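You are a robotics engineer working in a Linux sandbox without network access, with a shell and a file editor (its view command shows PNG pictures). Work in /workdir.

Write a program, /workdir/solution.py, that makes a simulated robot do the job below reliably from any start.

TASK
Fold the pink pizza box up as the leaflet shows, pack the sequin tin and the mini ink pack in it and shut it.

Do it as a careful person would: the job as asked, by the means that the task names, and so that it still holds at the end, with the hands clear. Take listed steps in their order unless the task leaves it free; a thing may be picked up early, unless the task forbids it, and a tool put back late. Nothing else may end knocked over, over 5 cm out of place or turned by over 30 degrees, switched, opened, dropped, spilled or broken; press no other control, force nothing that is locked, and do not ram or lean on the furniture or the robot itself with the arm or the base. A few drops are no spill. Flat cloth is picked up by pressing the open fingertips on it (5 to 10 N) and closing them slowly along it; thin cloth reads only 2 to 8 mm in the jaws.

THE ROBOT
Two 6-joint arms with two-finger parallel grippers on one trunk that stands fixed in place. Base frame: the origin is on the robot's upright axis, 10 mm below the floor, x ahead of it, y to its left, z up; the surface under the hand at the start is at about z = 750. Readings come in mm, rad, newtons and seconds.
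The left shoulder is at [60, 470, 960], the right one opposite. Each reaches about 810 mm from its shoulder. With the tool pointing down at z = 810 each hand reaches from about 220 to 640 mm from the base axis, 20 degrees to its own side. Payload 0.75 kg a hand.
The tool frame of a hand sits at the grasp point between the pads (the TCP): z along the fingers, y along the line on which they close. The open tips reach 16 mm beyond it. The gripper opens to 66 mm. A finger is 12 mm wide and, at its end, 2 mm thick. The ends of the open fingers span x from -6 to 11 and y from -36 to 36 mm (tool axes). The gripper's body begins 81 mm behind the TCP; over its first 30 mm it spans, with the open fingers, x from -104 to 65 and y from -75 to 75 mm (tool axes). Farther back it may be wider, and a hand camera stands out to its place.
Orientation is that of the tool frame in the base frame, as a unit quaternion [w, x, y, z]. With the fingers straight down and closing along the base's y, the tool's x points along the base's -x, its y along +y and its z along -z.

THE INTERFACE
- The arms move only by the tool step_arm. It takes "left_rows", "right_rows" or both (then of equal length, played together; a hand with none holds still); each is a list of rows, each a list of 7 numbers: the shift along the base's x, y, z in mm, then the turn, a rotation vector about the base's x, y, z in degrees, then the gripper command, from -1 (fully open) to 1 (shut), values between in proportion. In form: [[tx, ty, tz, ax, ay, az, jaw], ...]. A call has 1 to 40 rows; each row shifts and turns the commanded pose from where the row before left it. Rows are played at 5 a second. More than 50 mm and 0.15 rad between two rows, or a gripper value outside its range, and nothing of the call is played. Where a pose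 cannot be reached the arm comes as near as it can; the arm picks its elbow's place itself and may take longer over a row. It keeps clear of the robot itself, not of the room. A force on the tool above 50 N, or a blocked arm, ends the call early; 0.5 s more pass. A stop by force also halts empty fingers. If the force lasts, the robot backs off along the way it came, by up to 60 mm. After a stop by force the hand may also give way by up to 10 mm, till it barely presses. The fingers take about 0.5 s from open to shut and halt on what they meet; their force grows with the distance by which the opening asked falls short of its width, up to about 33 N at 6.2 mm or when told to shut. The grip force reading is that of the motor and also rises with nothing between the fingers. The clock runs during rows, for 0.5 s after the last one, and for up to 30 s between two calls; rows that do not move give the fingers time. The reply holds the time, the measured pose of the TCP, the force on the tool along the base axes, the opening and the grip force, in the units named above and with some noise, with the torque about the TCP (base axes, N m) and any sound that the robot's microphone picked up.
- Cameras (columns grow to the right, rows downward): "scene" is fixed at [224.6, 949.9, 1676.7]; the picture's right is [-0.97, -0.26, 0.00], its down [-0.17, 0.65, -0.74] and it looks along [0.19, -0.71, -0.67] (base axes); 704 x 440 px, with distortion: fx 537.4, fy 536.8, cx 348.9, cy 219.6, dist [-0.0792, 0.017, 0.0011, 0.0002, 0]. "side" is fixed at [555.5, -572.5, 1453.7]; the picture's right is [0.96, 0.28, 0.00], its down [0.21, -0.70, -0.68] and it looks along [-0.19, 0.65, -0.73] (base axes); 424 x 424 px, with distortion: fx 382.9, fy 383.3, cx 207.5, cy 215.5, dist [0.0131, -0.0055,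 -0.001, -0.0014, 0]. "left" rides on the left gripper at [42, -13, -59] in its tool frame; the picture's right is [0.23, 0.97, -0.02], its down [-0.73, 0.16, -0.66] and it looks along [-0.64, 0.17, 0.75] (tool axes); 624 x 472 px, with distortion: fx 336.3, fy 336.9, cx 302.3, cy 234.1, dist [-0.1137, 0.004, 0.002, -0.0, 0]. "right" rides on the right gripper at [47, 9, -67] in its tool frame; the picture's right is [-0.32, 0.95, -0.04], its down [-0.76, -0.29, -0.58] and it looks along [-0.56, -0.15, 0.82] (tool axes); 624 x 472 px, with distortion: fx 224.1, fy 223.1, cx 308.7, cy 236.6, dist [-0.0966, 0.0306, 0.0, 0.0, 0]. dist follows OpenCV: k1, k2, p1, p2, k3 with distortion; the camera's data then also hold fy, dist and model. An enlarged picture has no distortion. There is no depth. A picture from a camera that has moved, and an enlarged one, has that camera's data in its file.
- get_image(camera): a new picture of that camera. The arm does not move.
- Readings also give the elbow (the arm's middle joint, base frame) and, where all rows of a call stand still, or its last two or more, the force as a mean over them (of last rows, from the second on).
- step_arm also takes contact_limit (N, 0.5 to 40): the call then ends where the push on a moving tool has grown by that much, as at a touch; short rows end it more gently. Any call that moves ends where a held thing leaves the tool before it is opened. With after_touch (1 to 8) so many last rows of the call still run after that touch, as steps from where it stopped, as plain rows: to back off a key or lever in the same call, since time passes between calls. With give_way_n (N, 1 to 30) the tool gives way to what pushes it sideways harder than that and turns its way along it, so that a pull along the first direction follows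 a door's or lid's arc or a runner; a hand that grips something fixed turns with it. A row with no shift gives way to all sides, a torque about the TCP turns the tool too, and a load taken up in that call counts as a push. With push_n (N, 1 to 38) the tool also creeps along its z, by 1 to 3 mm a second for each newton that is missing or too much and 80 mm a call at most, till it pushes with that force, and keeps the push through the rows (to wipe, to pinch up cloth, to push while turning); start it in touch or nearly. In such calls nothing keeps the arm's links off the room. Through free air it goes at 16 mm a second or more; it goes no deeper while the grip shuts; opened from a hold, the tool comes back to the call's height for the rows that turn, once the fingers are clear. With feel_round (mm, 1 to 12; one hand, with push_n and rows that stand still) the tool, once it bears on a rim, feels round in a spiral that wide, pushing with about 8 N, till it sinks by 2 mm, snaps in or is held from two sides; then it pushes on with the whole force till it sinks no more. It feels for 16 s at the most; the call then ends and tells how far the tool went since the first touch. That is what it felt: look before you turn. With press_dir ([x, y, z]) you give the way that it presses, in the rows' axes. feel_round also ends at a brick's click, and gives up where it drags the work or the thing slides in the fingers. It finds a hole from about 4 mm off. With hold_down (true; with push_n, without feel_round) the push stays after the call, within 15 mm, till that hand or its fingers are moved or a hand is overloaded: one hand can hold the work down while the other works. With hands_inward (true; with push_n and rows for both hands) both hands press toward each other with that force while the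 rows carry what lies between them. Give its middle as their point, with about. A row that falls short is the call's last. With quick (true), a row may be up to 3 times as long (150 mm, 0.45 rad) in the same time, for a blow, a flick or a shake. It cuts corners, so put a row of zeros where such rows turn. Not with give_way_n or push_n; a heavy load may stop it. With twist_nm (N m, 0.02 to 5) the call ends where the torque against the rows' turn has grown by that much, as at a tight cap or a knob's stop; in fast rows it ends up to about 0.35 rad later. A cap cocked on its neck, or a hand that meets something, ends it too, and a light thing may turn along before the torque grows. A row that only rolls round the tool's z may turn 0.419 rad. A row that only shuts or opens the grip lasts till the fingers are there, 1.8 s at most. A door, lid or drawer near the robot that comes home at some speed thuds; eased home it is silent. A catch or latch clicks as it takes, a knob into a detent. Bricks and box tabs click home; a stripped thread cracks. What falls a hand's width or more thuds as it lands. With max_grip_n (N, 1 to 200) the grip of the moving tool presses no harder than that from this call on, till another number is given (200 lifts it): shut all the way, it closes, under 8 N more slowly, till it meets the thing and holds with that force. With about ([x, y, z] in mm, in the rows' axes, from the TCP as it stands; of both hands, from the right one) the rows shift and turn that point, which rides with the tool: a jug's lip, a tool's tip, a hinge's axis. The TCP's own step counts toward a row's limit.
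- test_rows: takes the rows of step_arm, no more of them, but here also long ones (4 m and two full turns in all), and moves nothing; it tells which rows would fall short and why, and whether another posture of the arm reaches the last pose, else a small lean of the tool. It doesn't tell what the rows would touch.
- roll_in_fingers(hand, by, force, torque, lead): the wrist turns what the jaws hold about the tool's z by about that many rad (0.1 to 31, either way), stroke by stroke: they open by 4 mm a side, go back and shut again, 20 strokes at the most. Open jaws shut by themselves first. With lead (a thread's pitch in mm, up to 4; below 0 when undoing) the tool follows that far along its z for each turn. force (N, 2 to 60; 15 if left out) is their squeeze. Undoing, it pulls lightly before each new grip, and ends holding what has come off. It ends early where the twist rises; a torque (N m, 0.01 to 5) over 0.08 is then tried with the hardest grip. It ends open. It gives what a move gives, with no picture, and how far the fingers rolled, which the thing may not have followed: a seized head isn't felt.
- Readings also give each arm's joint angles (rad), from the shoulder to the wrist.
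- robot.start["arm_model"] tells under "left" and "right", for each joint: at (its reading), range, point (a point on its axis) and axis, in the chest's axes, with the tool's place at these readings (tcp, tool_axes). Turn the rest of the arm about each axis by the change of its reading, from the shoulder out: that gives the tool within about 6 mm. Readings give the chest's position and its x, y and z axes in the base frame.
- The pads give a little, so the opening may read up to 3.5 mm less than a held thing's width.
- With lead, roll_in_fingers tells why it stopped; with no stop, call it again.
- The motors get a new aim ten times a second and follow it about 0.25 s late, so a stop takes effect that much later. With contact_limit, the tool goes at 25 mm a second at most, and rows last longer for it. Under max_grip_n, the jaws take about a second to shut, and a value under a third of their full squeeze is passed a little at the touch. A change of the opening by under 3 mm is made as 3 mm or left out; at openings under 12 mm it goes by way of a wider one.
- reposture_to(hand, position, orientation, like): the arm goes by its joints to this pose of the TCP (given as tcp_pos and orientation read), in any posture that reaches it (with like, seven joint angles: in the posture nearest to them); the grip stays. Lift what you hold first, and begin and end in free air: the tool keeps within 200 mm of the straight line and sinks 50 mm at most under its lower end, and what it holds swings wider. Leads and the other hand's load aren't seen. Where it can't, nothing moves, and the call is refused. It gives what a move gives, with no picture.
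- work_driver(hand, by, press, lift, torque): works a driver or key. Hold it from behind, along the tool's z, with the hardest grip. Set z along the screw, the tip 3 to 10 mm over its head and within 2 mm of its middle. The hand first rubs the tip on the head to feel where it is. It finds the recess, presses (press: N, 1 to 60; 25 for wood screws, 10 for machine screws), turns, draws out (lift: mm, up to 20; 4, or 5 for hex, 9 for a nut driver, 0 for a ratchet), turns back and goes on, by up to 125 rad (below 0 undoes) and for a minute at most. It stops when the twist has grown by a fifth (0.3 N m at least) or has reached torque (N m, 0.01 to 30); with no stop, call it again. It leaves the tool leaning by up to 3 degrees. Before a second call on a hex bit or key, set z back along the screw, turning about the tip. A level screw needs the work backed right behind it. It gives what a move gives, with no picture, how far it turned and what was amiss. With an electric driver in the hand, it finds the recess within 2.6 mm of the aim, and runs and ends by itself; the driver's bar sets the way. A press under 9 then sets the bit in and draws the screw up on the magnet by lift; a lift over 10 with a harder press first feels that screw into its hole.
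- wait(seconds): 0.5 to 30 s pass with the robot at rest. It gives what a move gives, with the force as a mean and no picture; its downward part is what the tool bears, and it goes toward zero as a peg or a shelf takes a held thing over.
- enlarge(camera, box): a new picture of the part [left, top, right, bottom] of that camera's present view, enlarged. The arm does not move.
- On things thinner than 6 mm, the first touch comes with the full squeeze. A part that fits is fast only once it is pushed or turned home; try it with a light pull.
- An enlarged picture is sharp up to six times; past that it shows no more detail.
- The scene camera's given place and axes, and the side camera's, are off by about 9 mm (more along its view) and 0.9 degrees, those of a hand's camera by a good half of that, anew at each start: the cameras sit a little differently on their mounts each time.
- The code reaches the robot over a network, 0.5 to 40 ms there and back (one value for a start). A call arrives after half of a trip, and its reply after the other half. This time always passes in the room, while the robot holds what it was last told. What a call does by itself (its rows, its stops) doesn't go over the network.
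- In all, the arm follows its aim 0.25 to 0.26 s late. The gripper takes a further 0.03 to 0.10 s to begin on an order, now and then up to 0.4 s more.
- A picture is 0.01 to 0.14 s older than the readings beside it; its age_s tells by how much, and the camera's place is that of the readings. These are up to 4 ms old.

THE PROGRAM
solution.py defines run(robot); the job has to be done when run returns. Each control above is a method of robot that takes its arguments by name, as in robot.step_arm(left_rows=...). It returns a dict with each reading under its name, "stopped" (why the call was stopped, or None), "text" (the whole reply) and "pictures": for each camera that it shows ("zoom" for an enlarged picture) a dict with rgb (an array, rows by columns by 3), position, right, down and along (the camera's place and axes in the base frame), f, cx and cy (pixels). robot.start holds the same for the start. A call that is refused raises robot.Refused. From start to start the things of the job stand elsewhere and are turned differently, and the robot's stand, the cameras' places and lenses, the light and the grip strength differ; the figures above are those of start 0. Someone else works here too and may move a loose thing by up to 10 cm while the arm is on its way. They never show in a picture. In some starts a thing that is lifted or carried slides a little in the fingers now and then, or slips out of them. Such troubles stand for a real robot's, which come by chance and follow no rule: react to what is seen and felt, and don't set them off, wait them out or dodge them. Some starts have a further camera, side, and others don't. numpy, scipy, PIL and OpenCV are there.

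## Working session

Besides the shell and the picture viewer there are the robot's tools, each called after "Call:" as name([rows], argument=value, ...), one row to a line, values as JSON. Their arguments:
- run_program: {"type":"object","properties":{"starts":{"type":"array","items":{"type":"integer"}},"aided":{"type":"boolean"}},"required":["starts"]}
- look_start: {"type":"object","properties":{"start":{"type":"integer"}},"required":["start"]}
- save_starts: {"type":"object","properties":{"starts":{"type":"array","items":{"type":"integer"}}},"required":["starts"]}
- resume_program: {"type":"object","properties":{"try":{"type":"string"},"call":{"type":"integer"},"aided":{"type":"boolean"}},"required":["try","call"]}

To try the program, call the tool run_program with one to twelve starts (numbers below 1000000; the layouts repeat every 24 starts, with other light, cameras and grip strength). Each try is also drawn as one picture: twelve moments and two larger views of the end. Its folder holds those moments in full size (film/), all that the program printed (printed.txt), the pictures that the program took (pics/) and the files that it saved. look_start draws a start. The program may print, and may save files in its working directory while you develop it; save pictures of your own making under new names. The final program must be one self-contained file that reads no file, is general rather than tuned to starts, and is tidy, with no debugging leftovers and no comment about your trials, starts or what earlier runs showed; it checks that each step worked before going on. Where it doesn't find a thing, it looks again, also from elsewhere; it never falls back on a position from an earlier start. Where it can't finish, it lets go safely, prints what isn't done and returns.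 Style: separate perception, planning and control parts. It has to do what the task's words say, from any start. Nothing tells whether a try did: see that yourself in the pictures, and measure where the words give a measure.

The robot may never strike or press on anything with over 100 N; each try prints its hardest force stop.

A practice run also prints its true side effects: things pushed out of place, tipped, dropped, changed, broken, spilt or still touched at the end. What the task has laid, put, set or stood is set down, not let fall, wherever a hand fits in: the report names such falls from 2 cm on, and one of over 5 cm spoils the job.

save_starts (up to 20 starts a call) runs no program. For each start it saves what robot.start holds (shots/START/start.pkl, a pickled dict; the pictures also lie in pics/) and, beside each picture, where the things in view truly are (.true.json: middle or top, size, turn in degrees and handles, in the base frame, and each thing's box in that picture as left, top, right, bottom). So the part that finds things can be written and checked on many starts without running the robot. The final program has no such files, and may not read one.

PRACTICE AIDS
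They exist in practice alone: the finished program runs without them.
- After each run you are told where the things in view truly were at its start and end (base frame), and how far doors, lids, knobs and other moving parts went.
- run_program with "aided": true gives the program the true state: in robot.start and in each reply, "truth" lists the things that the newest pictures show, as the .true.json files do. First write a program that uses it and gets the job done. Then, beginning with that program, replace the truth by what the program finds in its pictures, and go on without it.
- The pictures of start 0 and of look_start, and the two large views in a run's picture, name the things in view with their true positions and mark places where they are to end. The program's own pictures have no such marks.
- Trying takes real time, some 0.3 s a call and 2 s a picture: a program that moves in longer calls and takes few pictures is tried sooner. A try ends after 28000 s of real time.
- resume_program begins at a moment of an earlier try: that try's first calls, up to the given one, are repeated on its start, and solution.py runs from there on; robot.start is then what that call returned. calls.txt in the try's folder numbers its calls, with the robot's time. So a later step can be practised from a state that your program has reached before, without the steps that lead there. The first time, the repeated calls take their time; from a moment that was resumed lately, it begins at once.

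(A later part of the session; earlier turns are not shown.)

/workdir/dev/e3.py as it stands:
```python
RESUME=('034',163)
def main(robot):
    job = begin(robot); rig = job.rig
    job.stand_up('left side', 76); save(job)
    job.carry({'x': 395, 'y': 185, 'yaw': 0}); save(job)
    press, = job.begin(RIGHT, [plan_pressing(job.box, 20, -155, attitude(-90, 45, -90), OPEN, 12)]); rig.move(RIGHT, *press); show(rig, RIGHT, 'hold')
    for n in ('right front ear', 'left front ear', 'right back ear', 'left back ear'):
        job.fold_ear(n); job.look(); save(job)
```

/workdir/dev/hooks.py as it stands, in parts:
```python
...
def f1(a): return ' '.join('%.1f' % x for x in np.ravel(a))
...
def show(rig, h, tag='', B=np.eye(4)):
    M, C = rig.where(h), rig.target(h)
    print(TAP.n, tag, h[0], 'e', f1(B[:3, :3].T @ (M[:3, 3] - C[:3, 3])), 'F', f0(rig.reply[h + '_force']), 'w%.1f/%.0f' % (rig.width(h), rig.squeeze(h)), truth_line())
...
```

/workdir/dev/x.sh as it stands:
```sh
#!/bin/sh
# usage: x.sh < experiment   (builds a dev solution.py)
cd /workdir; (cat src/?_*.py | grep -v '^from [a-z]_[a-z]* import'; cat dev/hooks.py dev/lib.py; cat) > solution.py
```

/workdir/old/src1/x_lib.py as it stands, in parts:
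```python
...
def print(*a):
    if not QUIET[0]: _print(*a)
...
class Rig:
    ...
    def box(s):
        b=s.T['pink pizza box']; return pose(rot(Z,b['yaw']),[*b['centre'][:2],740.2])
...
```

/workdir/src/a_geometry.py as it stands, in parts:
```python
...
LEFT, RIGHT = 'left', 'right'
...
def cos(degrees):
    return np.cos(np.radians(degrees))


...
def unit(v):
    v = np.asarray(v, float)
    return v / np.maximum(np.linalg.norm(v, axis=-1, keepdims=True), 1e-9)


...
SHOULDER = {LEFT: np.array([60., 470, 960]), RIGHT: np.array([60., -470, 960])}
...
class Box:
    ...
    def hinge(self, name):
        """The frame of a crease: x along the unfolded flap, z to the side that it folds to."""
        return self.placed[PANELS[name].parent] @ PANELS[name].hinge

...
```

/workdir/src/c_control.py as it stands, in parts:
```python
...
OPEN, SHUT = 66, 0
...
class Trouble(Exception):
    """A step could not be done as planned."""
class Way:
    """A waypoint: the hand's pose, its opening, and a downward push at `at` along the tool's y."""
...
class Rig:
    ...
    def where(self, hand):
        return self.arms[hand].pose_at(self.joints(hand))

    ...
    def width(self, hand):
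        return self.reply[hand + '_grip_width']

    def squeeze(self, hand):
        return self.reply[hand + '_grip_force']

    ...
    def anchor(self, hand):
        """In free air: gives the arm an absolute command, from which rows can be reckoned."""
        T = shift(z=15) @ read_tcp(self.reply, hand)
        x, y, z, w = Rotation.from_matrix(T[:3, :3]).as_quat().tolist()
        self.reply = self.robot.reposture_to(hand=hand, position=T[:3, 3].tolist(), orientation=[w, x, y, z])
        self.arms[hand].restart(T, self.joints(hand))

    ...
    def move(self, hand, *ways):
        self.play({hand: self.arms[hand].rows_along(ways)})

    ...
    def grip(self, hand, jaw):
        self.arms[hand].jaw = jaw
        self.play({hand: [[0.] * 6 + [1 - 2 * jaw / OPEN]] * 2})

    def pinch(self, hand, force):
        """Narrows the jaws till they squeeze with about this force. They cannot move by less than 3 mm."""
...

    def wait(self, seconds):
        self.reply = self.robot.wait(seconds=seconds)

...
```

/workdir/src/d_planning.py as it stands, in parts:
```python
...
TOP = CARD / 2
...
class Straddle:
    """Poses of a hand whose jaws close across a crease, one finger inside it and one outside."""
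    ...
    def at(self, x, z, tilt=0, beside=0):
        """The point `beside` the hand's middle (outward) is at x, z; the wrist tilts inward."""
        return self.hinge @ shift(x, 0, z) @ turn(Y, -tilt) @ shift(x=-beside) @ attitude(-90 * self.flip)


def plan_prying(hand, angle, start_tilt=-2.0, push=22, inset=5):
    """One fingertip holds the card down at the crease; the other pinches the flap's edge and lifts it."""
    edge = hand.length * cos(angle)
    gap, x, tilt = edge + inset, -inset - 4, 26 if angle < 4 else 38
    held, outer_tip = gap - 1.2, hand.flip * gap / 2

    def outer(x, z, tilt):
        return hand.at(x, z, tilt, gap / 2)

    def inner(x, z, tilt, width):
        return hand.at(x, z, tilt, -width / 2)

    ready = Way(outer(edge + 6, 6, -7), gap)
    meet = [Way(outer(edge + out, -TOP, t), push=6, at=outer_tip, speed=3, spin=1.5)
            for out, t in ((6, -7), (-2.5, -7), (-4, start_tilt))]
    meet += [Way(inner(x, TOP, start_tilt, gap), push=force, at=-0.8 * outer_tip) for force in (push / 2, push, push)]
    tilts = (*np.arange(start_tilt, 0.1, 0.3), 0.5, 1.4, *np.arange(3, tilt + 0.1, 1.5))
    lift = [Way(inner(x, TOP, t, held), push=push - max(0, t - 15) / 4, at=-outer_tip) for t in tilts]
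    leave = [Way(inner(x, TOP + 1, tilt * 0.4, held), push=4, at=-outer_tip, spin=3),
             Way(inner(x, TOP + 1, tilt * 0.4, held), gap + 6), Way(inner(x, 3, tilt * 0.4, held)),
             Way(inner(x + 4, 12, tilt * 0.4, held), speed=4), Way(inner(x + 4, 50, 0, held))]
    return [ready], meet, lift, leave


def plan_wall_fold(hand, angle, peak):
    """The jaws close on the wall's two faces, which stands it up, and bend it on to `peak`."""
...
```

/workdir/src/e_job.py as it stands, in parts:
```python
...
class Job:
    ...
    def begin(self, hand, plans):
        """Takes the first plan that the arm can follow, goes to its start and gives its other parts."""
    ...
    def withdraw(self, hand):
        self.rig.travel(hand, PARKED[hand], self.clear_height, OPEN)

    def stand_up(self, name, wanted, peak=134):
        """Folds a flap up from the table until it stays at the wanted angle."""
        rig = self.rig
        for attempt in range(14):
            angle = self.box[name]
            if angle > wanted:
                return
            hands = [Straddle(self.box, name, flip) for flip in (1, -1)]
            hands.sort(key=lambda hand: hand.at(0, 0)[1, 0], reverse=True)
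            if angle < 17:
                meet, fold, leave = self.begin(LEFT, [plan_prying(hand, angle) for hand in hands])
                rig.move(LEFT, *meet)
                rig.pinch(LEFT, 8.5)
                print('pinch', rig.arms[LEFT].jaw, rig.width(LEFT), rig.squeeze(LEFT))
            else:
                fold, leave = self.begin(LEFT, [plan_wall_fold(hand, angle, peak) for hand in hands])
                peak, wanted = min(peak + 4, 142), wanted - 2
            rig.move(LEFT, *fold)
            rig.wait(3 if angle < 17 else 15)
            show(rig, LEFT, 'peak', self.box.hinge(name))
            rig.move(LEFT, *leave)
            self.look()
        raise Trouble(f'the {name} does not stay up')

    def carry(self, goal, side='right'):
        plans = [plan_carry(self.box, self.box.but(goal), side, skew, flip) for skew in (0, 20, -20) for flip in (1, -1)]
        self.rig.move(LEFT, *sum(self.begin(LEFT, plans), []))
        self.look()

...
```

Call:
resume_program(try="034_start0", call=163, aided=true)

```text
start 0: the program crashed; ended at 362 s after 28 calls; force stops 0; side effects: swap box left side is still touched; picture: runs/037_start0/film.png
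truly, at the start (base frame, mm): pink pizza box middle [417.0, 109.0, 750.0], turned -2.0 degrees; sequin tin middle [489.0, -254.0, 766.0], turned -36.0 degrees; pink pizza box inside top [417.0, 110.0, 751.0], turned -2.0 degrees; mini ink pack middle [420.0, -230.0, 766.0], turned -120.0 degrees; pink pizza box left side middle [310.0, 112.0, 750.0], turned to -0.0 degrees (shut 90.0, open 0.0); pink pizza box left back ear middle [314.0, 202.0, 750.0], turned to 0.0 degrees (shut 90.0, open 0.0); small project board middle [444.0, -245.0, 753.0], turned 44.0 degrees; pink pizza box inner wall middle [412.0, -38.0, 750.0], turned to 0.0 degrees (shut 90.0, open 0.0); pink pizza box back wall middle [420.0, 199.0, 750.0], turned to -0.0 degrees (shut 90.0, open 0.0); pink pizza box left front ear middle [308.0, 21.0, 750.0], turned to -0.0 degrees (shut 90.0, open 0.0); pink pizza box wall top middle [413.0, -10.0, 750.0], turned to -0.0 degrees (shut 90.0, open 0.0); pink pizza box left lid wing middle [326.0, 293.0, 750.0], turned to 0.0 degrees (shut 90.0, open 0.0); pink pizza box front wall middle [414.0, 18.0, 750.0], turned to -0.0 degrees (shut 90.0, open 0.0); pink pizza box lid middle [423.0, 286.0, 750.0], turned to 0.0 degrees (shut 90.0, open 0.0); pink pizza box right side middle [524.0, 105.0, 750.0], turned to -0.0 degrees (shut 90.0, open 0.0); pink pizza box right back ear middle [527.0, 195.0, 750.0], turned to 0.0 degrees (shut 90.0, open 0.0)
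truly, at the end (base frame, mm): pink pizza box middle [417.0, 189.0, 750.0], turned 2.0 degrees; sequin tin middle [489.0, -254.0, 766.0], turned -36.0 degrees; pink pizza box inside top [417.0, 191.0, 751.0], turned 2.0 degrees; mini ink pack middle [420.0, -230.0, 766.0], turned -120.0 degrees; pink pizza box left side middle [317.0, 185.0, 768.0], turned to 42.0 degrees (shut 90.0, open 0.0); pink pizza box left front ear middle [321.0, 94.0, 768.0], turned to 0.7 degrees (shut 90.0, open 0.0); pink pizza box left back ear middle [314.0, 275.0, 768.0], turned to 0.3 degrees (shut 90.0, open 0.0); pink pizza box front wall middle [421.0, 99.0, 751.0], turned to 0.1 degrees (shut 90.0, open 0.0); pink pizza box back wall middle [413.0, 280.0, 751.0], turned to 0.0 degrees (shut 90.0, open 0.0); pink pizza box wall top middle [422.0, 70.0, 751.0], turned to 0.0 degrees (shut 90.0, open 0.0); pink pizza box inner wall middle [423.0, 42.0, 751.0], turned to 0.1 degrees (shut 90.0, open 0.0); pink pizza box right side middle [503.0, 193.0, 776.0], turned to 78.0 degrees (shut 90.0, open 0.0); pink pizza box left lid wing middle [313.0, 366.0, 751.0], turned to 0.4 degrees (shut 90.0, open 0.0); pink pizza box right back ear middle [500.0, 283.0, 776.0], turned to -0.0 degrees (shut 90.0, open 0.0); pink pizza box right front ear middle [507.0, 101.0, 776.0], turned to -0.2 degrees (shut 90.0, open 0.0); pink pizza box lid middle [410.0, 367.0, 751.0], turned to -0.0 degrees (shut 90.0, open 0.0)
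truly, parts that move: pink pizza box left side turns from 90 (shut) to 0 (open) degrees: -0 at the start, -0 to 51.1 on the way, 42 at the end; pink pizza box left back ear turns from 90 (shut) to 0 (open) degrees: 0 at the start, 0 to 0.3 on the way, 0.3 at the end; pink pizza box inner wall turns from 90 (shut) to 0 (open) degrees: 0 at the start, 0 to 0.1 on the way, 0.1 at the end; pink pizza box back wall turns from 90 (shut) to 0 (open) degrees: -0 at the start, -0.2 to 0.1 on the way, 0 at the end; pink pizza box left front ear turns from 90 (shut) to 0 (open) degrees: -0 at the start, -0 to 0.8 on the way, 0.7 at the end; pink pizza box wall top turns from 90 (shut) to 0 (open) degrees: -0 at the start, -0 to -0 on the way, 0 at the end; pink pizza box left lid wing turns from 90 (shut) to 0 (open) degrees: 0 at the start, 0 to 0.5 on the way, 0.4 at the end; pink pizza box front wall turns from 90 (shut) to 0 (open) degrees: -0 at the start, -0 to 0.5 on the way, 0.1 at the end
pinch 49.39000594986378 51.7 8.3
173 peak l e 5.2 -0.8 0.5 F -15 11 23 w50.8/5 box 403 190 750 1 0 LS28 RS78
    box 412 190 751 2 0 LS11 RS78
pinch 47.54322275217753 50.3 9.9
190 peak l e 5.0 0.0 -0.5 F -18 12 22 w49.0/9 box 413 189 750 2 0 LS51 RS78
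Traceback (most recent call last):
  File "solution.py", line 1011, in run
    try: main(TAP)
         ~~~~^^^^^
  File "solution.py", line 1041, in main
    job.stand_up('left side', 76); save(job)
    ~~~~~~~~~~~~^^^^^^^^^^^^^^^^^
  File "solution.py", line 944, in stand_up
    rig.move(LEFT, *leave)
    ~~~~~~~~^^^^^^^^^^^^^^
  File "solution.py", line 680, in move
    self.play({hand: self.arms[hand].rows_along(ways)})
    ~~~~~~~~~^^^^^^^^^^^^^^^^^^^^^^^^^^^^^^^^^^^^^^^^^^
  File "solution.py", line 677, in play
    raise Trouble(fault)
<run_path>.Trouble: stopped in row 4 (left hand): the held thing left the tool; the commanded pose is now the measured one
```

```bash
cd /workdir && python3 - <<'EOF'
p=open('src/d_planning.py').read()
a=p.index("    leave = [Way(inner(x, TOP + 1"); b=p.index("    return [ready], meet")
p=p[:a]+'''    leave = [Way(inner(x, TOP + 1, tilt, held), gap + 5, 4, -outer_tip), Way(inner(x, 3, tilt * 0.4, held), spin=3),
             Way(inner(x + 4, 12, tilt * 0.4, held), speed=4), Way(inner(x + 4, 50, 0, held))]
'''+p[b:]
open('src/d_planning.py','w').write(p)
c=open('src/c_control.py').read()
c=c.replace("    def wait(",'''    def let_go(self, hand):
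        """After a stop: opens, backs out along the fingers and upward, and starts afresh."""
        self.grip(hand, min(OPEN, max(self.arms[hand].jaw, self.width(hand) + 18)))
        way_out = unit(Z - self.where(hand)[:3, 2])
        self.reply = self.robot.step_arm(**{hand + '_rows': [
            [*map(float, 12 * way_out), 0., 0., 0., float(1 - 2 * self.arms[hand].jaw / OPEN)]] * 6})
        self.anchor(hand)

    def wait(''').replace("[[0.] * 6 + [1 - 2 * jaw / OPEN]]","[[0.] * 6 + [float(1 - 2 * jaw / OPEN)]]")
open('src/c_control.py','w').write(c)
j=open('src/e_job.py').read()
a=j.index("    def stand_up"); b=j.index("    def carry")
j=j[:a]+'''    def until(self, done, action, failure, tries=4):
        """Acts and looks until the pictures show that it has worked."""
        for attempt in range(tries):
            if done(attempt):
                return
            try:
                action(attempt)
            except Trouble as trouble:
                print('Trying again:', trouble)
                self.recover()
            self.look()
        if not done(tries):
            raise Trouble(failure)

    def recover(self):
        for hand in SHOULDER:
            if self.rig.where(hand)[2, 3] < self.clear_height:
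                self.rig.let_go(hand)
            else:
                self.rig.anchor(hand)
        self.withdraw(RIGHT)

    def stand_up(self, name, wanted, peak=134):
        """Folds a flap up from the table until it stays at the wanted angle."""
        rig, peaks = self.rig, []

        def fold(attempt):
            angle = self.box[name]
            hands = [Straddle(self.box, name, flip) for flip in (1, -1)]
            hands.sort(key=lambda hand: hand.at(0, 0)[1, 0], reverse=attempt % 4 < 3)
            if angle < 17:
                meet, bend, leave = self.begin(LEFT, [plan_prying(hand, angle) for hand in hands])
                rig.move(LEFT, *meet)
                rig.pinch(LEFT, 8.5)
                print('pinch', f1([hands[0].length * cos(angle) + 5, rig.arms[LEFT].jaw, rig.width(LEFT), rig.squeeze(LEFT)]))
            else:
                peaks.append(peak + min(4 * len(peaks), 8))
                bend, leave = self.begin(LEFT, [plan_wall_fold(hand, angle, peaks[-1]) for hand in hands])
            rig.move(LEFT, *bend)
            rig.wait(3 if angle < 17 else 15)
            show(rig, LEFT, 'peak', self.box.hinge(name))
            rig.move(LEFT, *leave)

        self.until(lambda _: self.box[name] > wanted - 2 * len(peaks), fold, f'the {name} does not stay up', 14)

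'''+j[b:]
open('src/e_job.py','w').write(j)
EOF
dev/x.sh < dev/e3.py
```

```text
(no output)
```

Call:
resume_program(try="034_start0", call=163, aided=true)

```text
start 0: the program crashed; ended at 622 s after 148 calls; force stops 0; side effects: none; picture: runs/038_start0/film.png
truly, at the start (base frame, mm): pink pizza box middle [417.0, 109.0, 750.0], turned -2.0 degrees; sequin tin middle [489.0, -254.0, 766.0], turned -36.0 degrees; pink pizza box inside top [417.0, 110.0, 751.0], turned -2.0 degrees; mini ink pack middle [420.0, -230.0, 766.0], turned -120.0 degrees; pink pizza box left side middle [310.0, 112.0, 750.0], turned to -0.0 degrees (shut 90.0, open 0.0); pink pizza box left back ear middle [314.0, 202.0, 750.0], turned to 0.0 degrees (shut 90.0, open 0.0); small project board middle [444.0, -245.0, 753.0], turned 44.0 degrees; pink pizza box inner wall middle [412.0, -38.0, 750.0], turned to 0.0 degrees (shut 90.0, open 0.0); pink pizza box back wall middle [420.0, 199.0, 750.0], turned to -0.0 degrees (shut 90.0, open 0.0); pink pizza box left front ear middle [308.0, 21.0, 750.0], turned to -0.0 degrees (shut 90.0, open 0.0); pink pizza box wall top middle [413.0, -10.0, 750.0], turned to -0.0 degrees (shut 90.0, open 0.0); pink pizza box left lid wing middle [326.0, 293.0, 750.0], turned to 0.0 degrees (shut 90.0, open 0.0); pink pizza box front wall middle [414.0, 18.0, 750.0], turned to -0.0 degrees (shut 90.0, open 0.0); pink pizza box lid middle [423.0, 286.0, 750.0], turned to 0.0 degrees (shut 90.0, open 0.0); pink pizza box right side middle [524.0, 105.0, 750.0], turned to -0.0 degrees (shut 90.0, open 0.0); pink pizza box right back ear middle [527.0, 195.0, 750.0], turned to 0.0 degrees (shut 90.0, open 0.0)
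truly, at the end (base frame, mm): pink pizza box middle [471.0, 203.0, 751.0], turned 10.0 degrees; sequin tin middle [489.0, -254.0, 766.0], turned -36.0 degrees; pink pizza box inside top [471.0, 204.0, 752.0], turned 10.0 degrees; mini ink pack middle [420.0, -230.0, 766.0], turned -120.0 degrees; small project board middle [444.0, -245.0, 753.0], turned 44.0 degrees; pink pizza box lid flap middle [426.0, 460.0, 751.0], turned to 0.0 degrees (shut 90.0, open 0.0); pink pizza box lid middle [440.0, 378.0, 751.0], turned to 0.0 degrees (shut 90.0, open 0.0); pink pizza box left lid wing middle [344.0, 365.0, 751.0], turned to 0.9 degrees (shut 90.0, open 0.0); purple dotty washi roll middle [315.0, -468.0, 756.0], turned -100.0 degrees; pink pizza box right back ear middle [540.0, 307.0, 776.0], turned to -0.0 degrees (shut 90.0, open 0.0); pink pizza box right lid wing middle [535.0, 398.0, 751.0], turned to 0.1 degrees (shut 90.0, open 0.0); pink pizza box back wall middle [455.0, 293.0, 751.0], turned to -0.0 degrees (shut 90.0, open 0.0); pink pizza box left back ear middle [352.0, 274.0, 759.0], turned to 0.3 degrees (shut 90.0, open 0.0); teal dotty washi roll middle [418.0, -487.0, 756.0], turned -139.0 degrees; pink pizza box right side middle [556.0, 218.0, 776.0], turned to 78.1 degrees (shut 90.0, open 0.0); pink pizza box left side middle [367.0, 185.0, 759.0], turned to 18.3 degrees (shut 90.0, open 0.0)
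truly, parts that move: pink pizza box left side turns from 90 (shut) to 0 (open) degrees: -0 at the start, -0 to 39.4 on the way, 18.3 at the end; pink pizza box left back ear turns from 90 (shut) to 0 (open) degrees: 0 at the start, 0 to 0.3 on the way, 0.3 at the end; pink pizza box inner wall turns from 90 (shut) to 0 (open) degrees: 0 at the start, 0 to 0.1 on the way, 0.1 at the end; pink pizza box back wall turns from 90 (shut) to 0 (open) degrees: -0 at the start, -0.2 to 1.2 on the way, -0 at the end; pink pizza box left front ear turns from 90 (shut) to 0 (open) degrees: -0 at the start, -0 to 0.8 on the way, 0.7 at the end; pink pizza box wall top turns from 90 (shut) to 0 (open) degrees: -0 at the start, -0 to -0 on the way, 0 at the end; pink pizza box left lid wing turns from 90 (shut) to 0 (open) degrees: 0 at the start, 0 to 0.9 on the way, 0.9 at the end; pink pizza box front wall turns from 90 (shut) to 0 (open) degrees: -0 at the start, -0 to 0.5 on the way, 0 at the end
pinch 57.0 50.5 52.4 7.2
171 peak l e 4.7 -0.2 0.1 F -15 9 23 w51.5/4 box 403 190 750 1 0 LS29 RS78
    box 410 190 751 2 0 LS11 RS78
pinch 56.1 46.8 49.5 6.7
190 peak l e 1.5 -0.6 0.1 F -16 9 21 w49.1/13 box 415 191 750 2 0 LS39 RS78
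    box 422 191 751 3 0 LS18 RS78
201 peak l e -0.2 1.4 1.1 F -14 8 3 w0.0/26 box 431 193 751 5 0 LS18 RS78
    box 431 193 751 5 0 LS18 RS78
212 peak l e -1.9 1.7 2.6 F -16 9 3 w0.0/24 box 438 194 751 6 0 LS18 RS78
    box 438 194 751 6 0 LS18 RS78
223 peak l e -1.6 -0.2 2.0 F -18 10 4 w0.0/24 box 446 197 751 7 0 LS18 RS78
    box 446 197 751 7 0 LS18 RS78
234 peak l e -0.1 1.8 2.2 F -19 10 4 w0.0/25 box 453 199 751 8 0 LS18 RS78
    box 453 199 751 8 0 LS18 RS78
245 peak l e -1.6 1.4 0.1 F -21 10 5 w0.0/25 box 462 201 751 9 0 LS18 RS78
    box 462 201 751 9 0 LS18 RS78
256 peak l e -1.8 1.6 2.3 F -20 10 4 w0.0/25 box 471 203 751 10 0 LS18 RS78
    box 471 203 751 10 0 LS18 RS78
Trying again: the left arm cannot reach its work
    box 471 203 751 10 0 LS18 RS78
Trying again: the left arm cannot reach its work
    box 471 203 751 10 0 LS18 RS78
Trying again: the left arm cannot reach its work
    box 471 203 751 10 0 LS18 RS78
Trying again: the left arm cannot reach its work
    box 471 203 751 10 0 LS18 RS78
Trying again: the left arm cannot reach its work
    box 471 203 751 10 0 LS18 RS78
Trying again: the left arm cannot reach its work
    box 471 203 751 10 0 LS18 RS78
Traceback (most recent call last):
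  File "solution.py", line 1039, in run
    try: main(TAP)
         ~~~~^^^^^
  File "solution.py", line 1069, in main
    job.stand_up('left side', 76); save(job)
    ~~~~~~~~~~~~^^^^^^^^^^^^^^^^^
  File "solution.py", line 974, in stand_up
    self.until(lambda _: self.box[name] > wanted - 2 * len(peaks), fold, f'the {name} does not stay up', 14)
    ~~~~~~~~~~^^^^^^^^^^^^^^^^^^^^^^^^^^^^^^^^^^^^^^^^^^^^^^^^^^^^^^^^^^^^^^^^^^^^^^^^^^^^^^^^^^^^^^^^^^^^^^
  File "solution.py", line 943, in until
    raise Trouble(failure)
<run_path>.Trouble: the left side does not stay up
```

```bash
cd /workdir && ls -la . src dev && wc -l src/*.py dev/*.py
```

```text
.:
total 88
drwxr-xr-x  9 agent agent  4096 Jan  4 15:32 .
drwxr-xr-x 22 root  root   4096 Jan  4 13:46 ..
drwxr-xr-x  2 agent agent  4096 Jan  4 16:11 dev
drwxr-xr-x  3 agent agent  4096 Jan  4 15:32 old
drwxr-xr-x  2 agent agent  4096 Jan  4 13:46 pics
drwxr-xr-x 42 agent agent  4096 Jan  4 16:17 runs
drwxr-xr-x 26 agent agent  4096 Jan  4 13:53 shots
-rw-r--r--  1 agent agent 47974 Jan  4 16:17 solution.py
drwxr-xr-x  2 agent agent  4096 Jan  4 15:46 src
drwxr-xr-x  3 agent agent  4096 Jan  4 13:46 start0

dev:
total 236808
drwxr-xr-x 2 agent agent      4096 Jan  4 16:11 .
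drwxr-xr-x 9 agent agent      4096 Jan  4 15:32 ..
-rw-r--r-- 1 agent agent   1527037 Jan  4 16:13 a.png
-rw-r--r-- 1 agent agent   2821689 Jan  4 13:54 b.png
-rw-r--r-- 1 agent agent      1758 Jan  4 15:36 c1.py
-rw-r--r-- 1 agent agent 238067837 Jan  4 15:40 c2.pkl
-rw-r--r-- 1 agent agent      2486 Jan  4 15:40 c2.py
-rw-r--r-- 1 agent agent      1462 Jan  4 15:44 c3.py
-rw-r--r-- 1 agent agent       491 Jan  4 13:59 common.py
-rw-r--r-- 1 agent agent      1621 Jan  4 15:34 e1.py
-rw-r--r-- 1 agent agent       944 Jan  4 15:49 e2.py
-rw-r--r-- 1 agent agent       461 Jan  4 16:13 e3.py
-rw-r--r-- 1 agent agent       519 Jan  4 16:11 e4.py
-rw-r--r-- 1 agent agent      2680 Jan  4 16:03 hooks.py
-rw-r--r-- 1 agent agent      1580 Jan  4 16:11 lib.py
-rw-r--r-- 1 agent agent       858 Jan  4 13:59 mont.py
-rw-r--r-- 1 agent agent       550 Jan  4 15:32 t1.py
-rw-r--r-- 1 agent agent       850 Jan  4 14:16 top.py
-rw-r--r-- 1 agent agent       532 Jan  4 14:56 wr.py
-rwxr-xr-x 1 agent agent       182 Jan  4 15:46 x.sh

src:
total 64
drwxr-xr-x 2 agent agent  4096 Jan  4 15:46 .
drwxr-xr-x 9 agent agent  4096 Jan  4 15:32 ..
-rw-r--r-- 1 agent agent  8593 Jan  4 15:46 a_geometry.py
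-rw-r--r-- 1 agent agent 13727 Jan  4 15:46 b_perception.py
-rw-r--r-- 1 agent agent  8556 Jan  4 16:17 c_control.py
-rw-r--r-- 1 agent agent  6781 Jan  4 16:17 d_planning.py
-rw-r--r-- 1 agent agent  5722 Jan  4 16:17 e_job.py
  244 src/a_geometry.py
  288 src/b_perception.py
  198 src/c_control.py
  134 src/d_planning.py
  129 src/e_job.py
   29 dev/c1.py
   37 dev/c2.py
   18 dev/c3.py
   10 dev/common.py
   22 dev/e1.py
   18 dev/e2.py
    8 dev/e3.py
   10 dev/e4.py
   52 dev/hooks.py
   25 dev/lib.py
   12 dev/mont.py
    7 dev/t1.py
   15 dev/top.py
   10 dev/wr.py
 1266 total
```

```bash
cd /workdir && cat src/a_geometry.py
```

```text
"""Folds the pizza box as its leaflet shows, packs the tin and the ink pack, and shuts it.

Lengths are in mm and angles in degrees, but for joint angles and rotation vectors (rad).
"""
import cv2
import numpy as np
from scipy.optimize import least_squares
from scipy.spatial.transform import Rotation

# ======================================================================================
# Geometry
# ======================================================================================

X, Y, Z = np.eye(3)
LEFT, RIGHT = 'left', 'right'


def sin(degrees):
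    return np.sin(np.radians(degrees))


def cos(degrees):
    return np.cos(np.radians(degrees))


def wrap(degrees, period=360):
    return (degrees + period / 2) % period - period / 2


def bearing(v):
    return np.degrees(np.arctan2(v[1], v[0]))


def unit(v):
    v = np.asarray(v, float)
    return v / np.maximum(np.linalg.norm(v, axis=-1, keepdims=True), 1e-9)


def exp(vector):
    return cv2.Rodrigues(np.asarray(vector, float))[0]


def log(R):
    return Rotation.from_matrix(R).as_rotvec()


def pose(R, p=(0, 0, 0)):
    T = np.eye(4)
    T[:3, :3], T[:3, 3] = R, p
    return T


def shift(x=0, y=0, z=0):
    return pose(np.eye(3), (x, y, z))


def turn(axis, degrees):
    return pose(exp(np.asarray(axis) * np.radians(degrees)))


def inv(T):
    return pose(T[:3, :3].T, -T[:3, :3].T @ T[:3, 3])


def apply(T, points):
    return np.asarray(points, float) @ T[:3, :3].T + T[:3, 3]


def small_motion(six):
    return pose(exp(six[:3]), six[3:])


def difference(A, B):
    """The shift and the rotation vector, in base axes, that lead from pose A to pose B."""
    return B[:3, 3] - A[:3, 3], log(B[:3, :3] @ A[:3, :3].T)


def attitude(yaw, lean=0, toward=0):
    """Fingers down, the camera looking along `yaw`, the wrist leaning to the bearing `toward`."""
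    return turn([-sin(toward), cos(toward), 0], lean) @ turn(Z, yaw) @ turn(Y, 180)


# ---- The arms. Poses of a hand are those of the point midway between its fingertips. ----

SHOULDER = {LEFT: np.array([60., 470, 960]), RIGHT: np.array([60., -470, 960])}
UPPER_ARM = np.array([59.55, 0, 300])
FOREARM, HAND_LENGTH = 300, 216
TCP_TO_TIP = shift(z=16)
JOINT_LOW = np.radians([-170, -100, -10, -172, -100, -172])
JOINT_HIGH = np.radians([170, 69, 176, 172, 124, 172])


def about_y(a):
    c, s = np.cos(a), np.sin(a)
    return np.array([[c, 0, s], [0, 1, 0], [-s, 0, c]])


def about_z(a):
    c, s = np.cos(a), np.sin(a)
    return np.array([[c, -s, 0], [s, c, 0], [0, 0, 1]])


def arm_chain(hand, q):
    """The hand's pose, and a point on each joint's axis with that axis."""
    waist = about_z(q[0])
    upper = waist @ about_y(q[1])
    fore = upper @ about_y(q[2])
    rolled = fore @ about_z(q[3])
    tool = rolled @ about_y(q[4]) @ about_z(q[5])
    shoulder = SHOULDER[hand]
    elbow = shoulder + upper @ UPPER_ARM
    wrist = elbow + FOREARM * fore[:, 2]
    points = np.array([shoulder, shoulder, elbow, wrist, wrist, wrist])
    axes = np.array([Z, waist[:, 1], waist[:, 1], fore[:, 2], rolled[:, 1], tool[:, 2]])
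    return pose(tool, wrist + HAND_LENGTH * tool[:, 2]), points, axes


def forward(hand, q):
    return arm_chain(hand, q)[0]


def inverse(hand, T):
    """The joint angles for a pose of the hand, or None if it is too far away."""
    wrist = T[:3, 3] - HAND_LENGTH * T[:3, 2] - SHOULDER[hand]
    upper, crank = np.linalg.norm(UPPER_ARM), np.arctan2(UPPER_ARM[0], UPPER_ARM[2])
    c = (wrist @ wrist - upper ** 2 - FOREARM ** 2) / (2 * upper * FOREARM)
    if abs(c) > 1:
        return None
    bend, waist = np.arccos(c), np.arctan2(wrist[1], wrist[0])
    lift = (np.arctan2(np.hypot(*wrist[:2]), wrist[2]) - crank
            - np.arctan2(FOREARM * np.sin(bend), upper + FOREARM * c))
    M = (about_z(waist) @ about_y(lift + bend + crank)).T @ T[:3, :3]
    return np.array([waist, lift, bend + crank, np.arctan2(M[1, 2], M[0, 2]),
                     np.arccos(np.clip(M[2, 2], -1, 1)), np.arctan2(M[2, 1], -M[2, 0])])


def gravity_torques(hand, q):
    T, points, axes = arm_chain(hand, q)
    shoulder, elbow, wrist = points[[0, 2, 3]]
    masses = [(1, (shoulder + elbow) / 2, 0.8), (2, (elbow + wrist) / 2, 0.75),
              (5, wrist + 90 * T[:3, 2] - 12 * T[:3, 0], 0.75)]
    torques = np.zeros(6)
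    for last, centre, mass in masses:
        moments = (np.cross(centre - points, -9.81e-3 * mass * Z) * axes).sum(1)
        torques[:last + 1] += moments[:last + 1]
    return torques


def read_joints(reply, hand):
    q = np.delete(np.array(reply[hand + '_joint angles']), 2)
    return q * [-1, 1, 1, -1, 1, -1] if hand == LEFT else q


def read_tcp(reply, hand):
    w, x, y, z = reply[hand + '_orientation']
    return pose(Rotation.from_quat([x, y, z, w]).as_matrix(), reply[hand + '_tcp_pos'])


# ---- The box. Its frame lies in the middle of the base's card: x across, y toward the lid. ----

CARD = 1.6
WALL = 52.0
HALF_WIDTH, HALF_LENGTH = 81.0, 64.6
SIDES = {'left': -1, 'right': 1}


class Panel:
    """A convex piece of the flat blank. `creases` numbers the edges that are not cut."""

    def __init__(self, parent, pivot, outward, corners, creases):
        self.parent = parent
        self.hinge = shift(*pivot) @ turn(Z, outward)
        self.unhinge = inv(self.hinge)
        self.corners = np.array([(x, y, 0.) for x, y in corners])
        self.edges = np.roll(self.corners, -1, 0) - self.corners
        self.normals = unit(np.cross(self.edges, Z))
        self.normals *= np.sign(self.normals[0] @ (self.corners[0] - self.corners.mean(0)))
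        self.cut = [i for i in range(len(corners)) if i not in creases]


def make_panels():
    def strip(parent, y0, half0, y1, half1, creases):
        return Panel(parent, (0, y0), 90 * np.sign(y0),
                     [(-half0, y0), (half0, y0), (half1, y1), (-half1, y1)], creases)

    panels = {'base': strip(None, -64.6, 81, 64.6, 81, (0, 1, 2, 3)),
              'front wall': strip('base', -64.6, 82.3, -116.6, 82.3, (0, 2)),
              'wall top': strip('front wall', -116.6, 78.7, -121.4, 78.7, (0, 2)),
              'inner wall': strip('wall top', -121.4, 78.7, -171.3, 75.9, (0,)),
              'back wall': strip('base', 64.6, 81.3, 116.7, 81.3, (0, 2)),
              'lid': strip('back wall', 116.7, 77.2, 238.6, 77.2, (0, 1, 2, 3)),
              'lid flap': strip('lid', 238.6, 73.7, 282.7, 61.7, (0,))}
    for side, s in SIDES.items():
        def piece(parent, pivot, outward, corners, creases):
            return Panel(parent, (s * pivot[0], pivot[1]), outward,
                         [(s * x, y) for x, y in corners], creases)
        wall = side + ' side'
        panels[wall] = piece('base', (81, 0), 90 - 90 * s,
                             [(81, -62.3), (81, 62.3), (133, 62.3), (133, -62.3)], (0, 1, 3))
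        panels[side + ' front ear'] = piece(wall, (81, -62.3), -90, [
            (83.5, -62.3), (131.7, -62.3), (131.7, -101), (122, -121.6), (83.5, -121.6)], (0,))
        panels[side + ' back ear'] = piece(wall, (81, 62.3), 90, [
            (83.5, 62.3), (131.7, 62.3), (131.7, 99.5), (122, 119), (83.5, 119)], (0,))
        panels[side + ' lid wing'] = piece('lid', (77.2, 116.7), 90 - 90 * s, [
            (77.2, 233.8), (77.2, 121.6), (86, 123.2), (95.8, 129.2), (105.3, 139.8), (114.3, 153.8),
            (122.9, 170.8), (122.9, 216.3)], (0,))
    return panels


PANELS = make_panels()
HINGES = [name for name in PANELS if name != 'base']


class Box:
    """Where the box is and how far each crease is folded."""

    def __init__(self, values):
        self.values = {'roll': 0., 'pitch': 0., **dict.fromkeys(HINGES, 0.), **values}
        v = self.values
        self.frame = (shift(v['x'], v['y'], v['z']) @ turn(Z, v['yaw'])
                      @ turn(X, v['pitch']) @ turn(Y, v['roll']))
        self.placed = {'base': self.frame}
        for name in HINGES:
            self.placed[name] = self.hinge(name) @ turn(Y, -v[name]) @ PANELS[name].unhinge

    def __getitem__(self, name):
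        return self.values[name]

    def but(self, changes):
        return Box({**self.values, **dict(changes)})

    def hinge(self, name):
        """The frame of a crease: x along the unfolded flap, z to the side that it folds to."""
        return self.placed[PANELS[name].parent] @ PANELS[name].hinge

    def corners(self, name):
        return apply(self.placed[name], PANELS[name].corners)

    def all_corners(self):
        return np.concatenate([self.corners(name) for name in PANELS])

    @property
    def top(self):
        return self.all_corners()[:, 2].max()
```

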